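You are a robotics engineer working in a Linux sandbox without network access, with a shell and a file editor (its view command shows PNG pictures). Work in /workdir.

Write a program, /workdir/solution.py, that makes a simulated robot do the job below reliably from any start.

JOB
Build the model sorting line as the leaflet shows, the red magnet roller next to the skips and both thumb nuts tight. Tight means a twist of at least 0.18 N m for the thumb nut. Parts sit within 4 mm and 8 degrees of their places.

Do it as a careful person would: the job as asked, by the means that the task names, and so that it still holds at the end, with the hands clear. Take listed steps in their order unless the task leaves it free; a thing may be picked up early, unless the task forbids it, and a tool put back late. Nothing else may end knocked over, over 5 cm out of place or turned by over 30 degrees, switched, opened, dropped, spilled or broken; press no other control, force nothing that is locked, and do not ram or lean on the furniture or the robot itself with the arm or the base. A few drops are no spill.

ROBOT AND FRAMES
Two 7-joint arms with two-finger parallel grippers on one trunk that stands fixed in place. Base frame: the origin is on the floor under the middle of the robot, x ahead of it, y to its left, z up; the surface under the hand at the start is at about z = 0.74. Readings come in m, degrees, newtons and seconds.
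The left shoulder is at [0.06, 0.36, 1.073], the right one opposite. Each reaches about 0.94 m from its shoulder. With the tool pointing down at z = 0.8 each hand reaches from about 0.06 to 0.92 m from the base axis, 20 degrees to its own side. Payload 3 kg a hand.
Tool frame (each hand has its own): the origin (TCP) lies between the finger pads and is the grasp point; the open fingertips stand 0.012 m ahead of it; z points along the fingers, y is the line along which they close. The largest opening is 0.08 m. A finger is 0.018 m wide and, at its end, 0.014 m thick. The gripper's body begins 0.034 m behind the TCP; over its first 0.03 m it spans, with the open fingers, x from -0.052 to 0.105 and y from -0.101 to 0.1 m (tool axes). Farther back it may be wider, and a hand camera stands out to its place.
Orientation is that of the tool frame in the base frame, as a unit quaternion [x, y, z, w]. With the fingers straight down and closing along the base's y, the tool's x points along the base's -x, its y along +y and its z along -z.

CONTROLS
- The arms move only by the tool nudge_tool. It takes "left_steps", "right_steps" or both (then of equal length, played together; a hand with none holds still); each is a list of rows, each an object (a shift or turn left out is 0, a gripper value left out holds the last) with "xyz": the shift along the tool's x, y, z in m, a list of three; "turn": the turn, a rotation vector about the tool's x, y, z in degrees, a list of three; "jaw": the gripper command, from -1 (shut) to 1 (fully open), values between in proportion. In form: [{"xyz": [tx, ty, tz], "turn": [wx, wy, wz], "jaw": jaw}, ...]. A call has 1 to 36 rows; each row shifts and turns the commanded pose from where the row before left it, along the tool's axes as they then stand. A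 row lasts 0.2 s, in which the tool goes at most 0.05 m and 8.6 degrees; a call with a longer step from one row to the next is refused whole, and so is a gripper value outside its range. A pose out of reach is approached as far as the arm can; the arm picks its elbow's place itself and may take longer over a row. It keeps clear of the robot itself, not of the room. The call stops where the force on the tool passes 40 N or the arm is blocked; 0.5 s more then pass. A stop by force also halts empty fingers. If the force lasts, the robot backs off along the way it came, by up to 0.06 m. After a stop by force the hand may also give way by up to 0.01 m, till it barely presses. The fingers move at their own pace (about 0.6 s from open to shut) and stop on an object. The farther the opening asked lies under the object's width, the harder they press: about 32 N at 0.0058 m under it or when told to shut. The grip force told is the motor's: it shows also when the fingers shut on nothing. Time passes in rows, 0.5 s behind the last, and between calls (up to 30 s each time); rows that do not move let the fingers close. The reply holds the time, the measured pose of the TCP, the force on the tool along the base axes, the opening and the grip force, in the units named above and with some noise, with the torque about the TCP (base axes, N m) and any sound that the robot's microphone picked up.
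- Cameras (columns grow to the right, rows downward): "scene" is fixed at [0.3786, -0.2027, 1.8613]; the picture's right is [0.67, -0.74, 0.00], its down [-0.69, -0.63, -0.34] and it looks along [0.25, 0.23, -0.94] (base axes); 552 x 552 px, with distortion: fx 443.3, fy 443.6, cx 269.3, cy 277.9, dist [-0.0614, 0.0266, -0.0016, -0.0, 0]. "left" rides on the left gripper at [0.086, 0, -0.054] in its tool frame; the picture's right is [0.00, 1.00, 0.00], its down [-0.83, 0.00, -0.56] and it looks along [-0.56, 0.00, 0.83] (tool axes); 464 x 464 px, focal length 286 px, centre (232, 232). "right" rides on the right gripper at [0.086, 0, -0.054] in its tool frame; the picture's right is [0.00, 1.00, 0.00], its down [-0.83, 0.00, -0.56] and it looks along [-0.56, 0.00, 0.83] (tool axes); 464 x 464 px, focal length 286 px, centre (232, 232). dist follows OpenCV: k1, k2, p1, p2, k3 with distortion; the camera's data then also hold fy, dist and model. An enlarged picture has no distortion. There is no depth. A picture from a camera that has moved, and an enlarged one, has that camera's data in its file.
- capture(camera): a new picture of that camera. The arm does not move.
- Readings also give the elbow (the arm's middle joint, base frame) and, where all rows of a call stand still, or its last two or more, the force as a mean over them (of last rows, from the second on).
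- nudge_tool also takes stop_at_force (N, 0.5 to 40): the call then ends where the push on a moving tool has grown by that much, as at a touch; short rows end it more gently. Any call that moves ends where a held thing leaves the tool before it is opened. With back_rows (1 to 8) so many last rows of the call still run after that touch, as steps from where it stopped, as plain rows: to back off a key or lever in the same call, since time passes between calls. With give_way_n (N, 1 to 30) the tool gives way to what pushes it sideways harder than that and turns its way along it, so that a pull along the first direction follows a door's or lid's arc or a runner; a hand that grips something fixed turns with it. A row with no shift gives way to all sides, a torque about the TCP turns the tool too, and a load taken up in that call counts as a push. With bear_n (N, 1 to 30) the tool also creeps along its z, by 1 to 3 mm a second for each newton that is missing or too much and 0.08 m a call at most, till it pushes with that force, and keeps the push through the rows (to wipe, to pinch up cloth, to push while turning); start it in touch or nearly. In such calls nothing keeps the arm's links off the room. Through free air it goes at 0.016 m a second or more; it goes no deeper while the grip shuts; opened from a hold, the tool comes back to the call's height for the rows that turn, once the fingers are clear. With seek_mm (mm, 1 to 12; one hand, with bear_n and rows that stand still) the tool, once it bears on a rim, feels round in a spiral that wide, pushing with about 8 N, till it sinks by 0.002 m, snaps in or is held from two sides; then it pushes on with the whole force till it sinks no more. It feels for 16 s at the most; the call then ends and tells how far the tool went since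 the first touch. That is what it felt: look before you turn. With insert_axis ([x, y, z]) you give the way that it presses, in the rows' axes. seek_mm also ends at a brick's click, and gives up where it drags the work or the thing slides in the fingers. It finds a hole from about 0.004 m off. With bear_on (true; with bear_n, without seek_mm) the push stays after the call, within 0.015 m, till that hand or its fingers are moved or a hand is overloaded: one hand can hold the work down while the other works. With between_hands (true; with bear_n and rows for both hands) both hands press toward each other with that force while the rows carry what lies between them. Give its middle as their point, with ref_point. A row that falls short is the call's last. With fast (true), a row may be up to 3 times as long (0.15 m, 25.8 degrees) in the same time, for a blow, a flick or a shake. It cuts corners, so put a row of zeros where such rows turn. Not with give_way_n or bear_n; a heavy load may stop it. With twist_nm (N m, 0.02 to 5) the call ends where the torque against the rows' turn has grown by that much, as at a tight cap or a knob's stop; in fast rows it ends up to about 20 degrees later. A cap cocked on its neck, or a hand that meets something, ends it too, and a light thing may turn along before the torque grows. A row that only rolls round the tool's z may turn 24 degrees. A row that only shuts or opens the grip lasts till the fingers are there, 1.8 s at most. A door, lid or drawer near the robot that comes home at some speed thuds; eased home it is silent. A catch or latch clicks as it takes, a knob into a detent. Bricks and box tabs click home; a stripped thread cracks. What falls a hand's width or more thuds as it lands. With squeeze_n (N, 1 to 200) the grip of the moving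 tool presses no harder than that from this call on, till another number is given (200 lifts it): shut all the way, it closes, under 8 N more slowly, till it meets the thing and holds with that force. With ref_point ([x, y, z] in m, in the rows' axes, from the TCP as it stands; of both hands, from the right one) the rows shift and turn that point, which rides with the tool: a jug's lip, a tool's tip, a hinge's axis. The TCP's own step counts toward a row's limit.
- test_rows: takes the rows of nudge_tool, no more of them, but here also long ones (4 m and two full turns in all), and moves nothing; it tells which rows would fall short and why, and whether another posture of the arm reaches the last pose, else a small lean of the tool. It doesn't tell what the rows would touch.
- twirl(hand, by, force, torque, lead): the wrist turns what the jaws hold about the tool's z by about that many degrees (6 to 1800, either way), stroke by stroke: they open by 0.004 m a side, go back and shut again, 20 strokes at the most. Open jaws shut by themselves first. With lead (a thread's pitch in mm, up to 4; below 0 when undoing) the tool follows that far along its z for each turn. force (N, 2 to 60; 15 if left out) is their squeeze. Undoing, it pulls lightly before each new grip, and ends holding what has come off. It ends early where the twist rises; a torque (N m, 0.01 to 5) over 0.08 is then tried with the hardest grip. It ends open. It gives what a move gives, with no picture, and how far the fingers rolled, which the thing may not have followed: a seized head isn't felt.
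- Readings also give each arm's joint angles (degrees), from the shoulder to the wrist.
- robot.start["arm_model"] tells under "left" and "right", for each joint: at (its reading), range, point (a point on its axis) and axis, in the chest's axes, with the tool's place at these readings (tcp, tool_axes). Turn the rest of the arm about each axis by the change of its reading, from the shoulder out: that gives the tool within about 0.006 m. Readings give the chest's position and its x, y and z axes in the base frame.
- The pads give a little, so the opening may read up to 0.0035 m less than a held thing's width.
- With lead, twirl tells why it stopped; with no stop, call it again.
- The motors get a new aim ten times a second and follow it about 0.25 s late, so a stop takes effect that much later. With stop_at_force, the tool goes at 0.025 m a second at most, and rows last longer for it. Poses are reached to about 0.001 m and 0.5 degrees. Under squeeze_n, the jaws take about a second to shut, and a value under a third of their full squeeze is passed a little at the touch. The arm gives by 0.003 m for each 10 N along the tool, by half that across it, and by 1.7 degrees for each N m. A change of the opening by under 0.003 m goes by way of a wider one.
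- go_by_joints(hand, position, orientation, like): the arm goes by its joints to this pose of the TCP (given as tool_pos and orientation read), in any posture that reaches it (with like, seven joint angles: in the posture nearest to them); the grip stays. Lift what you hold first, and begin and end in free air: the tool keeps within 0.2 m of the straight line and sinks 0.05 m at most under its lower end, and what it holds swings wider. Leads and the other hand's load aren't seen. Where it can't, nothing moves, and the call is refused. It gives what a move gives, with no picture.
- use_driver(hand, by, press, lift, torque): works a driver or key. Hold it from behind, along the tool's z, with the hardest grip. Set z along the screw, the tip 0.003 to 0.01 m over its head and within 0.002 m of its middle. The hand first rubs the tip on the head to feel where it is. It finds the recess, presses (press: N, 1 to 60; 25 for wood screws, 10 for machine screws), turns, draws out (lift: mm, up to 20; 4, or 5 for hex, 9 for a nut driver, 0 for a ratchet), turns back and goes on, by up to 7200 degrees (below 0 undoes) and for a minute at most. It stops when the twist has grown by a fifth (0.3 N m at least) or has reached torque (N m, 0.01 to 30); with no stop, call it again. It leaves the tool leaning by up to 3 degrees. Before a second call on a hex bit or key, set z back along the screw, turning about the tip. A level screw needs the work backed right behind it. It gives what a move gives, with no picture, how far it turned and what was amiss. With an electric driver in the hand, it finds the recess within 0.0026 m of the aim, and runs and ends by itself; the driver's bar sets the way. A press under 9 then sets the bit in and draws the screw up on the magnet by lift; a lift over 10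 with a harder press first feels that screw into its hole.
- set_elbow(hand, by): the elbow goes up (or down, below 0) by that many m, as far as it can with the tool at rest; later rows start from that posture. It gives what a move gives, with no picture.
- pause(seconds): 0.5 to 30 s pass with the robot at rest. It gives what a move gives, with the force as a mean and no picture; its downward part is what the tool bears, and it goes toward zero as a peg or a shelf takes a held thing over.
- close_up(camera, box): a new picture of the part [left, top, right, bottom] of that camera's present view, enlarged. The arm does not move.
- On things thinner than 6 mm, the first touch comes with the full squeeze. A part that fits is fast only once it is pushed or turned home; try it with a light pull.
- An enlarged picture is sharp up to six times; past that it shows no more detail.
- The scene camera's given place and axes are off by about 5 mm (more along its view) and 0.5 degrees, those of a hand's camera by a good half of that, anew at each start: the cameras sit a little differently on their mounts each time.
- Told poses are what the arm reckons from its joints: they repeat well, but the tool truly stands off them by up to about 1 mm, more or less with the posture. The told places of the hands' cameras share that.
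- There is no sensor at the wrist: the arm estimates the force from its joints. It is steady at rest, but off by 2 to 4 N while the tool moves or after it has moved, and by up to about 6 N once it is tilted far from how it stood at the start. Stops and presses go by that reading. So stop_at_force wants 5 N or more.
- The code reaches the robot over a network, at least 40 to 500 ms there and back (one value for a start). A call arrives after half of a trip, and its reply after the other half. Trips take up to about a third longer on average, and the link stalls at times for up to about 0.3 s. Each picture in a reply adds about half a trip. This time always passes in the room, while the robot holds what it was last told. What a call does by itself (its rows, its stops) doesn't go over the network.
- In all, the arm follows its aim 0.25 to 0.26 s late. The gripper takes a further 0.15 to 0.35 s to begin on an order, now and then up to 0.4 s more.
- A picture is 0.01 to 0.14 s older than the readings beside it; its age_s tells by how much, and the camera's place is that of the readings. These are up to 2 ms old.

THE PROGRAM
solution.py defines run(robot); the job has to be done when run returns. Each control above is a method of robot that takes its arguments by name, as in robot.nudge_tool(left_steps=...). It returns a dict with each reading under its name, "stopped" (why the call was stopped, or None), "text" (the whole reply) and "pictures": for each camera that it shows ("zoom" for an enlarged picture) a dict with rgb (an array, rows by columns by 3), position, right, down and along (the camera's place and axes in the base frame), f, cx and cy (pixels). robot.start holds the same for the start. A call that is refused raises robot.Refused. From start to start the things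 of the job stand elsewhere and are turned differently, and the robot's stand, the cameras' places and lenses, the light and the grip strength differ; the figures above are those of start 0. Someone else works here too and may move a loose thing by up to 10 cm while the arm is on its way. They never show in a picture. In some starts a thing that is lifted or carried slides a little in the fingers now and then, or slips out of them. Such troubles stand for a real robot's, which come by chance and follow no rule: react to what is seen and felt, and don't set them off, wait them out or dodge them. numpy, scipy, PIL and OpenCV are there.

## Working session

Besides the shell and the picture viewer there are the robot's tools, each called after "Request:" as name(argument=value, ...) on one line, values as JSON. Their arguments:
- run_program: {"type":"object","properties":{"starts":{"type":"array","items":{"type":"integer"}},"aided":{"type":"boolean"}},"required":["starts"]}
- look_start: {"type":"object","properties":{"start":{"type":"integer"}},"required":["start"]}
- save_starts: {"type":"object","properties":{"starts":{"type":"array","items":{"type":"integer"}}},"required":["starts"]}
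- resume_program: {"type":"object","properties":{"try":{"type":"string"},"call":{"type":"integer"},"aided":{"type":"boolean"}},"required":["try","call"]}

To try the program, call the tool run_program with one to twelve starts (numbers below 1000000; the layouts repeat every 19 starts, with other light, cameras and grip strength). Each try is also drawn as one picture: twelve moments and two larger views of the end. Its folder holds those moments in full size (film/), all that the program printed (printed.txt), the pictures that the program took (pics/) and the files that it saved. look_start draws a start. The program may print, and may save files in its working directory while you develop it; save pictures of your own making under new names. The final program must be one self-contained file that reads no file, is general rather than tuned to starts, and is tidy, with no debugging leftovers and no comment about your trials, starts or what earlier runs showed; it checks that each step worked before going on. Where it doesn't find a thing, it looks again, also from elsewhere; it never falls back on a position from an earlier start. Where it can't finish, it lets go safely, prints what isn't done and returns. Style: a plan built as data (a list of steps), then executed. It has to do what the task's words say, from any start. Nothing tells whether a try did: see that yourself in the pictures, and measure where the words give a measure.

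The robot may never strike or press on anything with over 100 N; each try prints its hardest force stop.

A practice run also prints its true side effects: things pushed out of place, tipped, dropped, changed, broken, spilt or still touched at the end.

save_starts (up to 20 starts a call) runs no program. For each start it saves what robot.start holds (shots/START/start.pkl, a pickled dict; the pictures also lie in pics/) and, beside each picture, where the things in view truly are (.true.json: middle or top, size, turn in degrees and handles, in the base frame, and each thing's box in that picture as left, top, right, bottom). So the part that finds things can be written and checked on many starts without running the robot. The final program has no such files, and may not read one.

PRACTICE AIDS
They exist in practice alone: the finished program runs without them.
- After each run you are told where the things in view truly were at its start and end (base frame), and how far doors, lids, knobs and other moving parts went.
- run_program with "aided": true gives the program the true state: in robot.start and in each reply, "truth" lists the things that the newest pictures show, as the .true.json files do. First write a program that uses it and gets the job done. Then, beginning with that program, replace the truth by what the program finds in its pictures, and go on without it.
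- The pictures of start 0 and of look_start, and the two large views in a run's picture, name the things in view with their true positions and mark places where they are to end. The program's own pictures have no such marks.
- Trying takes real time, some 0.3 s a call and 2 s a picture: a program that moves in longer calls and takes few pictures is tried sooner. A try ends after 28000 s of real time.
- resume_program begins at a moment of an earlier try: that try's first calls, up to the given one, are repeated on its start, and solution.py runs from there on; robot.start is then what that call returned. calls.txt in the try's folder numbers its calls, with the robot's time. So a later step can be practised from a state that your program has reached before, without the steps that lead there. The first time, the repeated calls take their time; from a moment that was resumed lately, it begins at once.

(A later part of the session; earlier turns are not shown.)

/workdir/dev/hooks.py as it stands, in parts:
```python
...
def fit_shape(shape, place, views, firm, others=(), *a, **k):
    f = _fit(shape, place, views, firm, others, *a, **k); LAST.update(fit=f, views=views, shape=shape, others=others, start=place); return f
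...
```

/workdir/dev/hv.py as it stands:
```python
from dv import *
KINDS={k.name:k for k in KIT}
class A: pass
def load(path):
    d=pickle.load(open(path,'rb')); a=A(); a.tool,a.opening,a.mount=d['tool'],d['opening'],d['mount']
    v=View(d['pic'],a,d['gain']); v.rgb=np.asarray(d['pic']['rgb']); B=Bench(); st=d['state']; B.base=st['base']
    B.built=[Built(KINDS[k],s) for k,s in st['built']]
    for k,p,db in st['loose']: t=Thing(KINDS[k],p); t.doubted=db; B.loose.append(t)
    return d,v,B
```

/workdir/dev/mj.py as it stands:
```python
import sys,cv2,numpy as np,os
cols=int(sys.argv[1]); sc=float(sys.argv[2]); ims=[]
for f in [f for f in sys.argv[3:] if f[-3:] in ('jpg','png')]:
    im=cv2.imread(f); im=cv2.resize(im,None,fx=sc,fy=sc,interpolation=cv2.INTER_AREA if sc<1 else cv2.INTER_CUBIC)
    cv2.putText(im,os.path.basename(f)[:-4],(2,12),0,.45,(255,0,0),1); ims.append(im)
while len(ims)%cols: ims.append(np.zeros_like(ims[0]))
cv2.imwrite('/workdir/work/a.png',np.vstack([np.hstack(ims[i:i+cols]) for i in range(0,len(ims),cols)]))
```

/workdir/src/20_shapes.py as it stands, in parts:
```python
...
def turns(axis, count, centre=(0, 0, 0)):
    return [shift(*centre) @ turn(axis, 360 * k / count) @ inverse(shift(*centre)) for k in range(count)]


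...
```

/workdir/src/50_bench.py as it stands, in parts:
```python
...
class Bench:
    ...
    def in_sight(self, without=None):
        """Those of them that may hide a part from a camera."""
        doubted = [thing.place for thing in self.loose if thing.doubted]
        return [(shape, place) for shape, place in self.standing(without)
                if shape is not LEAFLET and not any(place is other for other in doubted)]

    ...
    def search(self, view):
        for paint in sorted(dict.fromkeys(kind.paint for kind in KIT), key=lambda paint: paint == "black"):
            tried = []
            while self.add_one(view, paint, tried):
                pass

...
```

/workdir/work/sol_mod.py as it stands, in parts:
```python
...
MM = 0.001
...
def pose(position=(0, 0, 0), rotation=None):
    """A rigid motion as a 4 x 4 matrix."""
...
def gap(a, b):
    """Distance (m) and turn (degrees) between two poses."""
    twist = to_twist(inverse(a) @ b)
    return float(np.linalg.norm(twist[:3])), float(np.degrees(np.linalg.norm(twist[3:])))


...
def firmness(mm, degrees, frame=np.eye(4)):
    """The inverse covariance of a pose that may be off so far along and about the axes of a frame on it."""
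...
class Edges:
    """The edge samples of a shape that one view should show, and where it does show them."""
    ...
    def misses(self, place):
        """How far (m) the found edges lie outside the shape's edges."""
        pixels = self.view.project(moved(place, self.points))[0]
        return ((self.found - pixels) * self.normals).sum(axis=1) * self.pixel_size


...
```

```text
Not done: fit the black roller in notch 2 from the skips
Not done: fit the black roller in notch 3 from the skips
Not done: fit the black roller in notch 4 from the skips
Not done: fit the black roller in notch 5 from the skips
Not done: fit the yellow skip in the far pocket
Not done: fit the green skip in the near pocket
Not done: fit the feed chute in the square pocket
Not done: fit the pillar over the far stud
Not done: fit the pillar over the near stud
Not done: fit the camera bridge on the pillars
Not done: fit the thumb nut on the far stud
Not done: fit the thumb nut on the near stud
Not done: tighten the thumb nut on the far stud
Not done: tighten the thumb nut on the near stud

start 121: the program ran to its end; ended at 1212 s after 530 calls; force stops 0; side effects: none; picture: runs/030_start121/film.png
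truly, at the start (base frame, m): side frame middle [0.722, 0.325, 0.779], turned -90.0 degrees; pillar middle [0.765, -0.26, 0.79], turned -90.0 degrees; green skip middle [0.68, -0.185, 0.768], turned -90.0 degrees; side frame middle [0.778, 0.325, 0.779], turned -90.0 degrees; pillar middle [0.765, -0.32, 0.79], turned -90.0 degrees; yellow skip middle [0.665, -0.261, 0.768], turned 46.0 degrees; roller middle [0.625, 0.404, 0.762], turned -90.0 degrees; roller middle [0.625, 0.324, 0.762], turned -90.0 degrees; roller middle [0.625, 0.284, 0.762], turned -90.0 degrees; roller middle [0.625, 0.244, 0.762], turned -90.0 degrees; magnet roller middle [0.625, 0.364, 0.762], turned -90.0 degrees; feed chute middle [0.729, -0.091, 0.798], turned -31.0 degrees; camera bridge middle [0.802, -0.409, 0.755], turned -112.0 degrees; thumb nut middle [0.517, -0.161, 0.756], turned 97.0 degrees; thumb nut middle [0.514, -0.281, 0.756], turned -87.0 degrees; orange t-shirt middle [0.604, 0.607, 0.77], its own corners (two of the hem, then the upper outer ends) [[0.636, 0.618, 0.748], [0.61, 0.625, 0.741], [0.546, 0.693, 0.741], [0.631, 0.507, 0.742]], the middle of its top edge [0.56, 0.59, 0.742], 22% lying open
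truly, at the end (base frame, m): side frame middle [0.565, 0.039, 0.782], turned -90.0 degrees; pillar middle [0.655, 0.057, 0.806], turned -85.0 degrees; green skip middle [0.567, -0.093, 0.774], turned -90.0 degrees; side frame middle [0.634, 0.039, 0.782], turned -90.0 degrees; pillar middle [0.543, 0.057, 0.806], turned -61.0 degrees; yellow skip middle [0.633, -0.093, 0.774], turned 90.0 degrees; roller middle [0.599, 0.003, 0.802], turned -89.0 degrees; roller middle [0.599, 0.11, 0.802], turned -90.0 degrees; roller middle [0.598, 0.074, 0.802], turned -90.0 degrees; roller middle [0.599, 0.038, 0.802], turned -90.0 degrees; magnet roller middle [0.601, -0.034, 0.802], turned -90.0 degrees; feed chute middle [0.599, 0.159, 0.804], turned -90.0 degrees; camera bridge middle [0.599, 0.057, 0.859], turned -90.0 degrees; thumb nut middle [0.543, 0.057, 0.865], turned 29.0 degrees; thumb nut middle [0.655, 0.057, 0.865], turned -139.0 degrees; orange t-shirt middle [0.604, 0.607, 0.77], its own corners (two of the hem, then the upper outer ends) [[0.636, 0.618, 0.748], [0.61, 0.625, 0.741], [0.546, 0.693, 0.741], [0.631, 0.507, 0.742]], the middle of its top edge [0.56, 0.59, 0.742], 22% lying open
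Setback: the red magnet roller slipped out of the fingers
Setback: the red magnet roller slipped out of the fingers
Setback: the base was not where it had been
Setback: the green skip slipped out of the fingers
Setback: the feed chute slipped out of the fingers
Setback: the feed chute could not go in as it was held
Setback: the feed chute could not go in as it was held
Setback: no pillar can be taken as it was seen to lie
Setback: the thumb nut slipped out of the fingers

start 122: the program ran to its end; ended at 178 s after 114 calls; force stops 0; side effects: none; picture: runs/030_start122/film.png
truly, at the start (base frame, m): side frame middle [0.722, 0.325, 0.779], turned -90.0 degrees; pillar middle [0.765, -0.26, 0.79], turned -90.0 degrees; green skip middle [0.68, -0.185, 0.768], turned -90.0 degrees; side frame middle [0.778, 0.325, 0.779], turned -90.0 degrees; pillar middle [0.765, -0.32, 0.79], turned -90.0 degrees; yellow skip middle [0.659, -0.266, 0.768], turned 28.0 degrees; roller middle [0.625, 0.405, 0.762], turned -90.0 degrees; roller middle [0.625, 0.325, 0.762], turned -90.0 degrees; roller middle [0.625, 0.285, 0.762], turned -90.0 degrees; roller middle [0.625, 0.245, 0.762], turned -90.0 degrees; magnet roller middle [0.625, 0.365, 0.762], turned -90.0 degrees; feed chute middle [0.606, -0.166, 0.798], turned -3.0 degrees; camera bridge middle [0.645, -0.327, 0.767], turned -90.0 degrees; thumb nut middle [0.538, -0.17, 0.756], turned -177.0 degrees; thumb nut middle [0.574, -0.228, 0.756], turned -118.0 degrees; sorting line base middle [0.6, 0.033, 0.809], turned -90.0 degrees
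truly, at the end (base frame, m): side frame middle [0.634, 0.04, 0.782], turned -90.0 degrees; pillar middle [0.765, -0.26, 0.79], turned -90.0 degrees; green skip middle [0.68, -0.185, 0.768], turned -90.0 degrees; side frame middle [0.711, 0.114, 0.752], turned -89.0 degrees; pillar middle [0.765, -0.32, 0.79], turned -90.0 degrees; yellow skip middle [0.659, -0.266, 0.768], turned 28.0 degrees; roller middle [0.625, 0.405, 0.762], turned -90.0 degrees; roller middle [0.625, 0.325, 0.762], turned -90.0 degrees; roller middle [0.625, 0.285, 0.762], turned -90.0 degrees; roller middle [0.625, 0.245, 0.762], turned -90.0 degrees; magnet roller middle [0.625, 0.365, 0.762], turned -90.0 degrees; feed chute middle [0.606, -0.166, 0.798], turned -3.0 degrees; camera bridge middle [0.645, -0.327, 0.767], turned -90.0 degrees; thumb nut middle [0.538, -0.17, 0.756], turned -177.0 degrees; thumb nut middle [0.574, -0.228, 0.756], turned -118.0 degrees; orange t-shirt middle [0.604, 0.607, 0.77], its own corners (two of the hem, then the upper outer ends) [[0.636, 0.618, 0.748], [0.61, 0.625, 0.741], [0.545, 0.693, 0.741], [0.631, 0.507, 0.742]], the middle of its top edge [0.56, 0.59, 0.742], 22% lying open
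Setback: the side frame slipped out of the fingers
Setback: no side frame can be taken as it was seen to lie
Setback: no side frame can be taken as it was seen to lie
Setback: no side frame can be taken as it was seen to lie
Setback: no side frame can be taken as it was seen to lie
Setback: no side frame can be taken as it was seen to lie
Setback: no side frame can be taken as it was seen to lie
Setback: no side frame can be taken as it was seen to lie
Setback: no side frame can be taken as it was seen to lie
Setback: no side frame can be taken as it was seen to lie
Setback: no side frame can be taken as it was seen to lie
Setback: no side frame can be taken as it was seen to lie
Setback: no side frame can be taken as it was seen to lie
Setback: no side frame can be taken as it was seen to lie
Setback: no side frame can be taken as it was seen to lie
Stopped: no side frame can be taken as it was seen to lie
Not done: fit the side frame in the near slot
Not done: fit the red magnet roller in notch 1 from the skips
Not done: fit the black roller in notch 2 from the skips
Not done: fit the black roller in notch 3 from the skips
Not done: fit the black roller in notch 4 from the skips
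Not done: fit the black roller in notch 5 from the skips
Not done: fit the yellow skip in the far pocket
Not done: fit the green skip in the near pocket
Not done: fit the feed chute in the square pocket
Not done: fit the pillar over the far stud
Not done: fit the pillar over the near stud
Not done: fit the camera bridge on the pillars
Not done: fit the thumb nut on the far stud
Not done: fit the thumb nut on the near stud
Not done: tighten the thumb nut on the far stud
Not done: tighten the thumb nut on the near stud

start 123: the program ran to its end; ended at 1054 s after 422 calls; force stops 0; side effects: none; picture: runs/030_start123/film.png
truly, at the start (base frame, m): side frame middle [0.772, 0.325, 0.779], turned -90.0 degrees; pillar middle [0.815, -0.26, 0.79], turned -90.0 degrees; green skip middle [0.712, -0.186, 0.768], turned -112.0 degrees; side frame middle [0.828, 0.325, 0.779], turned -90.0 degrees; pillar middle [0.815, -0.32, 0.79], turned -90.0 degrees; yellow skip middle [0.73, -0.26, 0.768], turned -90.0 degrees; roller middle [0.675, 0.404, 0.762], turned -90.0 degrees; roller middle [0.675, 0.324, 0.762], turned -90.0 degrees; roller middle [0.675, 0.284, 0.762], turned -90.0 degrees; roller middle [0.675, 0.244, 0.762], turned -90.0 degrees; magnet roller middle [0.675, 0.364, 0.762], turned -90.0 degrees; feed chute middle [0.903, -0.263, 0.79], turned 121.0 degrees; camera bridge middle [0.695, -0.327, 0.767], turned -90.0 degrees; thumb nut middle [0.585, -0.156, 0.756], turned 61.0 degrees; thumb nut middle [0.574, -0.212, 0.756], turned 159.0 degrees; red napkin middle [0.684, -0.5, 0.752], its own corners [[0.715, -0.527, 0.741], [0.671, -0.574, 0.761], [0.632, -0.536, 0.752], [0.759, -0.42, 0.741]], 33% lying open
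truly, at the end (base frame, m): side frame middle [0.616, 0.039, 0.782], turned -90.0 degrees; pillar middle [0.594, 0.057, 0.806], turned -90.0 degrees; green skip middle [0.617, -0.093, 0.774], turned -90.0 degrees; side frame middle [0.684, 0.039, 0.782], turned -90.0 degrees; pillar middle [0.705, 0.056, 0.806], turned -57.0 degrees; yellow skip middle [0.683, -0.093, 0.774], turned -90.0 degrees; roller middle [0.65, 0.002, 0.802], turned -90.0 degrees; roller middle [0.649, 0.111, 0.802], turned -90.0 degrees; roller middle [0.649, 0.074, 0.802], turned -90.0 degrees; roller middle [0.65, 0.038, 0.802], turned -90.0 degrees; magnet roller middle [0.649, -0.033, 0.802], turned -90.0 degrees; feed chute middle [0.649, 0.158, 0.804], turned -90.0 degrees; camera bridge middle [0.649, 0.057, 0.859], turned -90.0 degrees; thumb nut middle [0.593, 0.057, 0.865], turned -5.0 degrees; thumb nut middle [0.705, 0.057, 0.865], turned 115.0 degrees; orange t-shirt middle [0.654, 0.607, 0.77], its own corners (two of the hem, then the upper outer ends) [[0.686, 0.618, 0.748], [0.66, 0.625, 0.741], [0.596, 0.693, 0.741], [0.681, 0.507, 0.742]], the middle of its top edge [0.61, 0.59, 0.742], 22% lying open
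Setback: the side frame slipped out of the fingers
Setback: the black roller slipped out of the fingers
Setback: the pillar slipped out of the fingers

start 124: the program ran to its end; ended at 840 s after 409 calls; force stops 0; side effects: none; picture: runs/030_start124/film.png
truly, at the start (base frame, m): side frame middle [0.722, 0.325, 0.779], turned -90.0 degrees; pillar middle [0.765, -0.26, 0.79], turned -90.0 degrees; green skip middle [0.741, -0.082, 0.768], turned -74.0 degrees; side frame middle [0.778, 0.325, 0.779], turned -90.0 degrees; pillar middle [0.765, -0.32, 0.79], turned -90.0 degrees; yellow skip middle [0.667, -0.251, 0.768], turned 95.0 degrees; roller middle [0.625, 0.405, 0.762], turned -90.0 degrees; roller middle [0.625, 0.325, 0.762], turned -90.0 degrees; roller middle [0.625, 0.285, 0.762], turned -90.0 degrees; roller middle [0.625, 0.245, 0.762], turned -90.0 degrees; magnet roller middle [0.625, 0.365, 0.762], turned -90.0 degrees; feed chute middle [0.453, -0.234, 0.764], turned 178.0 degrees; camera bridge middle [0.533, -0.324, 0.763], turned 68.0 degrees; thumb nut middle [0.645, -0.199, 0.756], turned 178.0 degrees; thumb nut middle [0.6, -0.255, 0.756], turned -90.0 degrees; sorting line base middle [0.6, 0.033, 0.809], turned -90.0 degrees
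truly, at the end (base frame, m): side frame middle [0.566, 0.039, 0.782], turned -90.0 degrees; pillar middle [0.765, -0.26, 0.79], turned -90.0 degrees; green skip middle [0.728, -0.067, 0.775], turned -54.0 degrees; side frame middle [0.635, 0.039, 0.782], turned -90.0 degrees; pillar middle [0.765, -0.32, 0.79], turned -90.0 degrees; yellow skip middle [0.633, -0.093, 0.774], turned 90.0 degrees; roller middle [0.601, 0.003, 0.802], turned -90.0 degrees; roller middle [0.6, 0.111, 0.802], turned -90.0 degrees; roller middle [0.6, 0.076, 0.802], turned -90.0 degrees; roller middle [0.6, 0.039, 0.802], turned -90.0 degrees; magnet roller middle [0.6, -0.033, 0.802], turned -90.0 degrees; feed chute middle [0.453, -0.234, 0.764], turned 178.0 degrees; camera bridge middle [0.533, -0.324, 0.763], turned 68.0 degrees; thumb nut middle [0.645, -0.199, 0.756], turned 178.0 degrees; thumb nut middle [0.6, -0.255, 0.756], turned -90.0 degrees; orange t-shirt middle [0.604, 0.607, 0.77], its own corners (two of the hem, then the upper outer ends) [[0.636, 0.618, 0.748], [0.61, 0.625, 0.741], [0.545, 0.693, 0.741], [0.631, 0.507, 0.742]], the middle of its top edge [0.56, 0.59, 0.742], 22% lying open
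Setback: the green skip slipped out of the fingers
Setback: the green skip is not where it was
Setback: the green skip is not where it was
Setback: the green skip is not where it was
Setback: the green skip is seen in a new place at each look
Setback: the green skip is seen in a new place at each look
Setback: the green skip is seen in a new place at each look
Setback: the green skip is seen in a new place at each look
Setback: the green skip is seen in a new place at each look
Setback: the green skip is seen in a new place at each look
Setback: the green skip is seen in a new place at each look
Setback: the green skip is seen in a new place at each look
Setback: the green skip is seen in a new place at each look
Setback: the green skip is seen in a new place at each look
Stopped: the green skip is seen in a new place at each look
Not done: fit the green skip in the near pocket
Not done: fit the feed chute in the square pocket
Not done: fit the pillar over the far stud
Not done: fit the pillar over the near stud
Not done: fit the camera bridge on the pillars
Not done: fit the thumb nut on the far stud
Not done: fit the thumb nut on the near stud
Not done: tighten the thumb nut on the far stud
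Not done: tighten the thumb nut on the near stud

start 125: the program ran to its end; ended at 1156 s after 443 calls; force stops 0; side effects: none; picture: runs/030_start125/film.png
truly, at the start (base frame, m): side frame middle [0.822, 0.225, 0.779], turned -90.0 degrees; pillar middle [0.865, -0.36, 0.79], turned -90.0 degrees; green skip middle [0.78, -0.285, 0.768], turned -90.0 degrees; side frame middle [0.878, 0.225, 0.779], turned -90.0 degrees; pillar middle [0.865, -0.42, 0.79], turned -90.0 degrees; yellow skip middle [0.768, -0.371, 0.768], turned -161.0 degrees; roller middle [0.725, 0.305, 0.762], turned -90.0 degrees; roller middle [0.725, 0.225, 0.762], turned -90.0 degrees; roller middle [0.725, 0.185, 0.762], turned -90.0 degrees; roller middle [0.725, 0.145, 0.762], turned -90.0 degrees; magnet roller middle [0.725, 0.265, 0.762], turned -90.0 degrees; feed chute middle [0.835, -0.148, 0.798], turned -63.0 degrees; camera bridge middle [0.913, -0.502, 0.756], turned 63.0 degrees; thumb nut middle [0.63, -0.279, 0.756], turned 28.0 degrees; thumb nut middle [0.6, -0.351, 0.751], turned -62.0 degrees; orange t-shirt middle [0.704, 0.507, 0.77], its own corners (two of the hem, then the upper outer ends) [[0.736, 0.518, 0.748], [0.71, 0.525, 0.741], [0.646, 0.593, 0.741], [0.731, 0.407, 0.742]], the middle of its top edge [0.66, 0.49, 0.742], 22% lying open
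truly, at the end (base frame, m): side frame middle [0.733, -0.061, 0.782], turned -90.0 degrees; pillar middle [0.756, -0.043, 0.806], turned -93.0 degrees; green skip middle [0.667, -0.193, 0.774], turned -90.0 degrees; side frame middle [0.665, -0.061, 0.782], turned 90.0 degrees; pillar middle [0.643, -0.043, 0.806], turned -151.0 degrees; yellow skip middle [0.732, -0.193, 0.774], turned -90.0 degrees; roller middle [0.699, -0.097, 0.802], turned -90.0 degrees; roller middle [0.699, 0.01, 0.802], turned -90.0 degrees; roller middle [0.699, -0.026, 0.802], turned -90.0 degrees; roller middle [0.699, -0.062, 0.802], turned -90.0 degrees; magnet roller middle [0.699, -0.134, 0.802], turned -90.0 degrees; feed chute middle [0.699, 0.059, 0.804], turned -90.0 degrees; camera bridge middle [0.7, -0.043, 0.859], turned 90.0 degrees; thumb nut middle [0.755, -0.043, 0.865], turned -6.0 degrees; thumb nut middle [0.643, -0.043, 0.865], turned -103.0 degrees; recycling station waste flap middle [0.166, 0.558, 0.768], turned to -0.0 degrees (shut 0.0, open 70.0)
truly, parts that move: recycling station waste flap turns from 0 (shut) to 70 (open) degrees: -0 at the start, -0 to -0 on the way, -0 at the end
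Setback: the black roller slipped out of the fingers
Setback: the black roller slipped out of the fingers
Setback: the black roller slipped out of the fingers
Setback: the camera bridge slipped out of the fingers
```

```bash
cd /workdir; R=runs/030_start; python3 dev/mj.py 4 0.8 $(for s in 115 119 120 122; do ls $R$s/dbg/*examine.jpg | tail -1; done) $(for s in 115 119 120 122; do ls $R$s/dbg/*scan.jpg | tail -1; done) $(ls ${R}124/dbg/*examine.jpg | tail -4); grep -h FORCED ${R}1{15,19,20,22,24}/log.txt; tail -22 ${R}124/log.txt | cut -c1-190; grep -h "shut moved" ${R}*/log.txt | sed 's/.*moved \[\([^]]*\)\].*/\1/' | python3 -c "
import sys,numpy as np
a=np.array([list(map(float,l.split())) for l in sys.stdin]); print(len(a), np.percentile(abs(a),[50,90,99,100],axis=0).round(2))"
```

```text
[95] FORCED DROP red magnet roller over [  2.45 -36.96 134.49]
[84] FORCED DROP red magnet roller over [  6.93  48.96 135.34]
[123] FORCED DROP black roller over [  0.23 -28.51 133.88]
[317] FORCED DROP pillar over [ 117.81 -189.53  189.9 ]
[362] FORCED DROP pillar over [  32.46 -170.79  117.88]
[47] FORCED DROP side frame over [ 46.92  12.87 191.39]
[48] FORCED DROP side frame over [ 45.47  12.64 189.97]
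[227] FORCED DROP green skip over [  18.11 -141.    130.09]
[375] examine green skip off [-0.64 -0.29 -0.81] 178.9 support 0.75
[378] examine green skip off [ 0.84 -0.01 -0.48] 179.0 support 0.97
[381] examine green skip off [-0.97 -0.11 -0.69] 179.0 support 0.76
[384] examine green skip off [ 0.92  0.31 -0.14] 179.0 support 0.97
[384] SETBACK the green skip is seen in a new place at each look
[384] >> roundabout {}
[384] << roundabout True 0.9s
[384] TAKE right green skip [128.2  -98.43  12.04] grasp [22.  0. 12.] x [0. 0. 1.] z [-1.  0.  0.] cost 10.7 cpu 129 real 1279 sim 772.9
[387] examine green skip off [-0.77 -0.08 -0.6 ] 178.9 support 0.75
[390] examine green skip off [ 0.86  0.21 -0.57] 178.5 support 0.98
[393] examine green skip off [-0.81 -0.15 -0.64] 178.7 support 0.73
[396] examine green skip off [ 0.59 -0.11 -0.24] 179.1 support 0.97
[396] SETBACK the green skip is seen in a new place at each look
[396] >> roundabout {}
[396] << roundabout True 0.9s
[396] TAKE right green skip [128.09 -98.56  12.08] grasp [22.  0. 12.] x [0. 0. 1.] z [-1.  0.  0.] cost 11.7 cpu 133 real 1319 sim 802.8
[399] examine green skip off [-0.59  0.05 -0.58] 178.8 support 0.74
[402] examine green skip off [ 0.62 -0.2  -0.58] 178.8 support 0.99
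[405] examine green skip off [-1.03 -0.02 -0.96] 179.4 support 0.72
[408] examine green skip off [ 1.21  0.38 -0.68] 179.5 support 0.98
[408] SETBACK the green skip is seen in a new place at each look
[409] END todo 9 sim 839.5 cpu 134 real 1363
179 [[0.02 0.09 0.1  0.   0.   0.  ]
 [0.19 0.35 0.31 0.23 0.34 0.25]
 [0.62 0.75 1.12 0.44 0.57 0.57]
 [0.85 0.9  1.5  0.57 0.57 0.58]]
```

View /workdir/work/a.png

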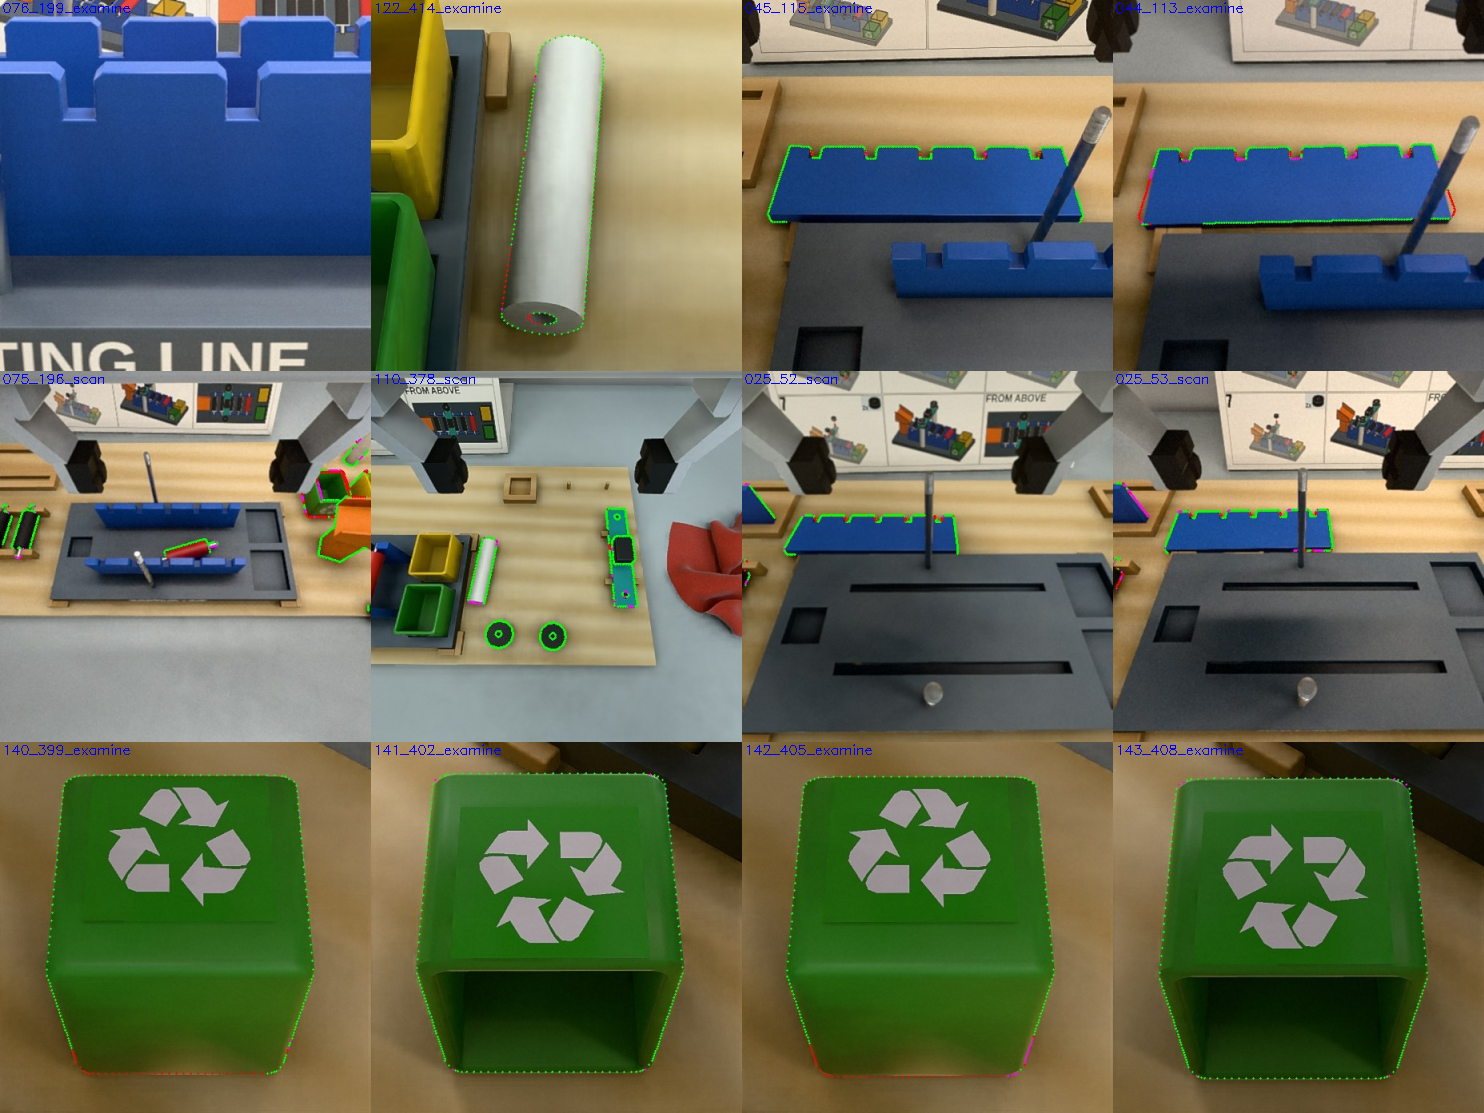

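```bash
cd /workdir && cat dev/r_twist.py; grep -n "" runs/030_start120/calls.txt | sed -n 46,60p | cut -c1-120; export OMP_NUM_THREADS=1 OPENBLAS_NUM_THREADS=1; cat > dev/t_rim.py <<'EOF'
from hv import *
for f in sys.argv[1:]:
    d,v,B=load(f); kind=KINDS[d['kind']]; th=min(B.loose,key=lambda t:gap(t.place,d['place'])[0]); others=B.in_sight(th)
    if 'skip' not in kind.name: continue
    out=[]
    for s in [d['place'], d['place']@turns(X,2,kind.shape.centre/MM)[1]]:
        fit=fit_shape(kind.shape,s,[v],firmness(2.5,2.5,pose(kind.shape.centre)),others)
        e=Edges(kind.shape,fit.place,v,others); e.search(fit.place,0.5*MM); ok=(e.trust>0.3)&(abs(e.misses(fit.place))<e.pixel_size+0.25*MM); rim=e.paints=='rim'
        out.append(f'up {fit.place[2,2]:.1f} ev {fit.evidence*1e3:.0f} sup {fit.support:.2f} rim {e.lengths[rim&ok].sum()*1e3:.0f}/{e.lengths[rim].sum()*1e3:.0f}')
    print(f[9:17],os.path.basename(f)[:8],kind.name[:5],' | '.join(out))
EOF
python3 dev/t_rim.py $(ls runs/030_start124/dbg/*examine.pkl | tail -4) runs/030_start11[46]/dbg/*examine.pkl runs/029_start98/dbg/*examine.pkl runs/029_start111/dbg/*examine.pkl
```

```text
def dev_run(robot):
    arm = Arm(robot, 'right')
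    def yaw(): return np.degrees(np.arctan2(arm.tool[1, 0], arm.tool[0, 0]))
    def nut():
        r = robot.capture(camera='right')
        return [t['yaw'] for t in r['truth'] if 'nut' in t['name'] and abs(t['centre'][0] - arm.tool[0, 3]) < 0.03]
    def st(tag, cap=False): log(tag, f'roll {arm.roll} z {arm.tool[2,3]*1e3:.1f} open {arm.opening*1e3:.1f} F', arm.force, 'T', np.round(arm.torque, 3).tolist(), nut() if cap else '')
    def twirl(by, torque, force):
        r = arm.call('twirl', hand='right', by=by, lead=1.0, torque=torque, force=force); st(f'twirl {by} {torque} {force}: {r["fingers rolled"]} {r["strokes"]} {r["stopped"]} t {r["time_s"]}', True)
        if 'sound' in r['text'] or 'crack' in r['text']: log(r['text'][-200:])
    st('start', True)
    twirl(700, 0.3, 15)
    for torque, force in ((0.1, 60), (0.18, 60), (0.3, 60), (0.4, 60), (0.4, 30), (0.4, 60), (0.35, 60), (0.35, 60)):
        arm.set_jaws(0.04)
        arm.nudge([{"turn": [0, 0, (60 - arm.roll) / 12]}] * 12 + [{}]); r = arm.call('nudge_tool', right_steps=[{'jaw': -1}, {}]); log('grip', r['right_grip_force'])
        arm.nudge([{"turn": [0, 0, -10]}] * 14 + [{}]); arm.set_jaws(0.04); st('loosened', True)
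        arm.nudge([{"turn": [0, 0, 15]}] * 3 + [{}])
        twirl(500, torque, force); twirl(150, torque, force)
    twirl(300, 0.8, 60); twirl(300, 0.8, 60)
46:46 71.9 s capture
47:47 76.3 s nudge_tool
48:48 77.7 s nudge_tool
49:49 83.6 s nudge_tool
50:50 88.9 s nudge_tool
51:51 89.1 s capture
52:52 91.3 s close_up
53:53 97.9 s nudge_tool
54:54 103.2 s nudge_tool
55:55 103.3 s capture
56:56 105.5 s nudge_tool
57:57 106.5 s nudge_tool
58:58 108.4 s nudge_tool
59:59 109.9 s nudge_tool
60:60 112.0 s nudge_tool
start124 140_399_ green up 0.0 ev 27 sup 0.54 rim 28/113 | up 0.0 ev 92 sup 0.74 rim 0/0
start124 141_402_ green up 0.0 ev 153 sup 0.75 rim 40/114 | up 0.0 ev 187 sup 0.99 rim 0/0
start124 142_405_ green up 0.0 ev 47 sup 0.58 rim 38/115 | up -0.0 ev 83 sup 0.72 rim 0/0
start124 143_408_ green up 0.0 ev 149 sup 0.74 rim 41/114 | up 0.0 ev 183 sup 0.98 rim 0/0
start114 078_242_ yello up 1.0 ev 274 sup 0.87 rim 148/159 | up -1.0 ev 146 sup 0.85 rim 0/0
start114 084_264_ green up 1.0 ev 196 sup 0.77 rim 141/159 | up -1.0 ev 84 sup 0.69 rim 0/0
start114 088_279_ green up 1.0 ev 234 sup 0.82 rim 133/155 | up -1.0 ev 112 sup 0.76 rim 0/0
start116 065_193_ yello up 1.0 ev 332 sup 0.95 rim 168/169 | up -1.0 ev 160 sup 0.89 rim 0/0
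start116 071_216_ green up 1.0 ev 191 sup 0.77 rim 135/155 | up -1.0 ev 93 sup 0.73 rim 0/0
start116 077_234_ green up 1.0 ev 276 sup 0.95 rim 142/154 | up -1.0 ev 139 sup 0.96 rim 0/0
start98/ 074_237_ yello up 1.0 ev 347 sup 0.97 rim 149/156 | up -1.0 ev 200 sup 0.97 rim 0/0
start98/ 080_259_ green up 1.0 ev 198 sup 0.77 rim 152/159 | up -1.0 ev 52 sup 0.62 rim 0/0
start98/ 084_274_ green up -0.1 ev 40 sup 0.60 rim 0/0 | up -0.0 ev -74 sup 0.39 rim 22/130
start98/ 086_278_ green up 1.0 ev 207 sup 0.79 rim 136/157 | up -1.0 ev 119 sup 0.78 rim 0/0
start111 069_226_ yello up 1.0 ev 277 sup 0.88 rim 136/157 | up -1.0 ev 135 sup 0.83 rim 0/0
start111 075_248_ green up 1.0 ev 249 sup 0.84 rim 155/157 | up -1.0 ev 108 sup 0.75 rim 0/0
start111 078_260_ green up 1.0 ev 128 sup 0.70 rim 140/164 | up -1.0 ev 127 sup 0.92 rim 0/0
start111 079_264_ green up 1.0 ev 171 sup 0.76 rim 146/159 | up -1.0 ev 66 sup 0.69 rim 0/0
```

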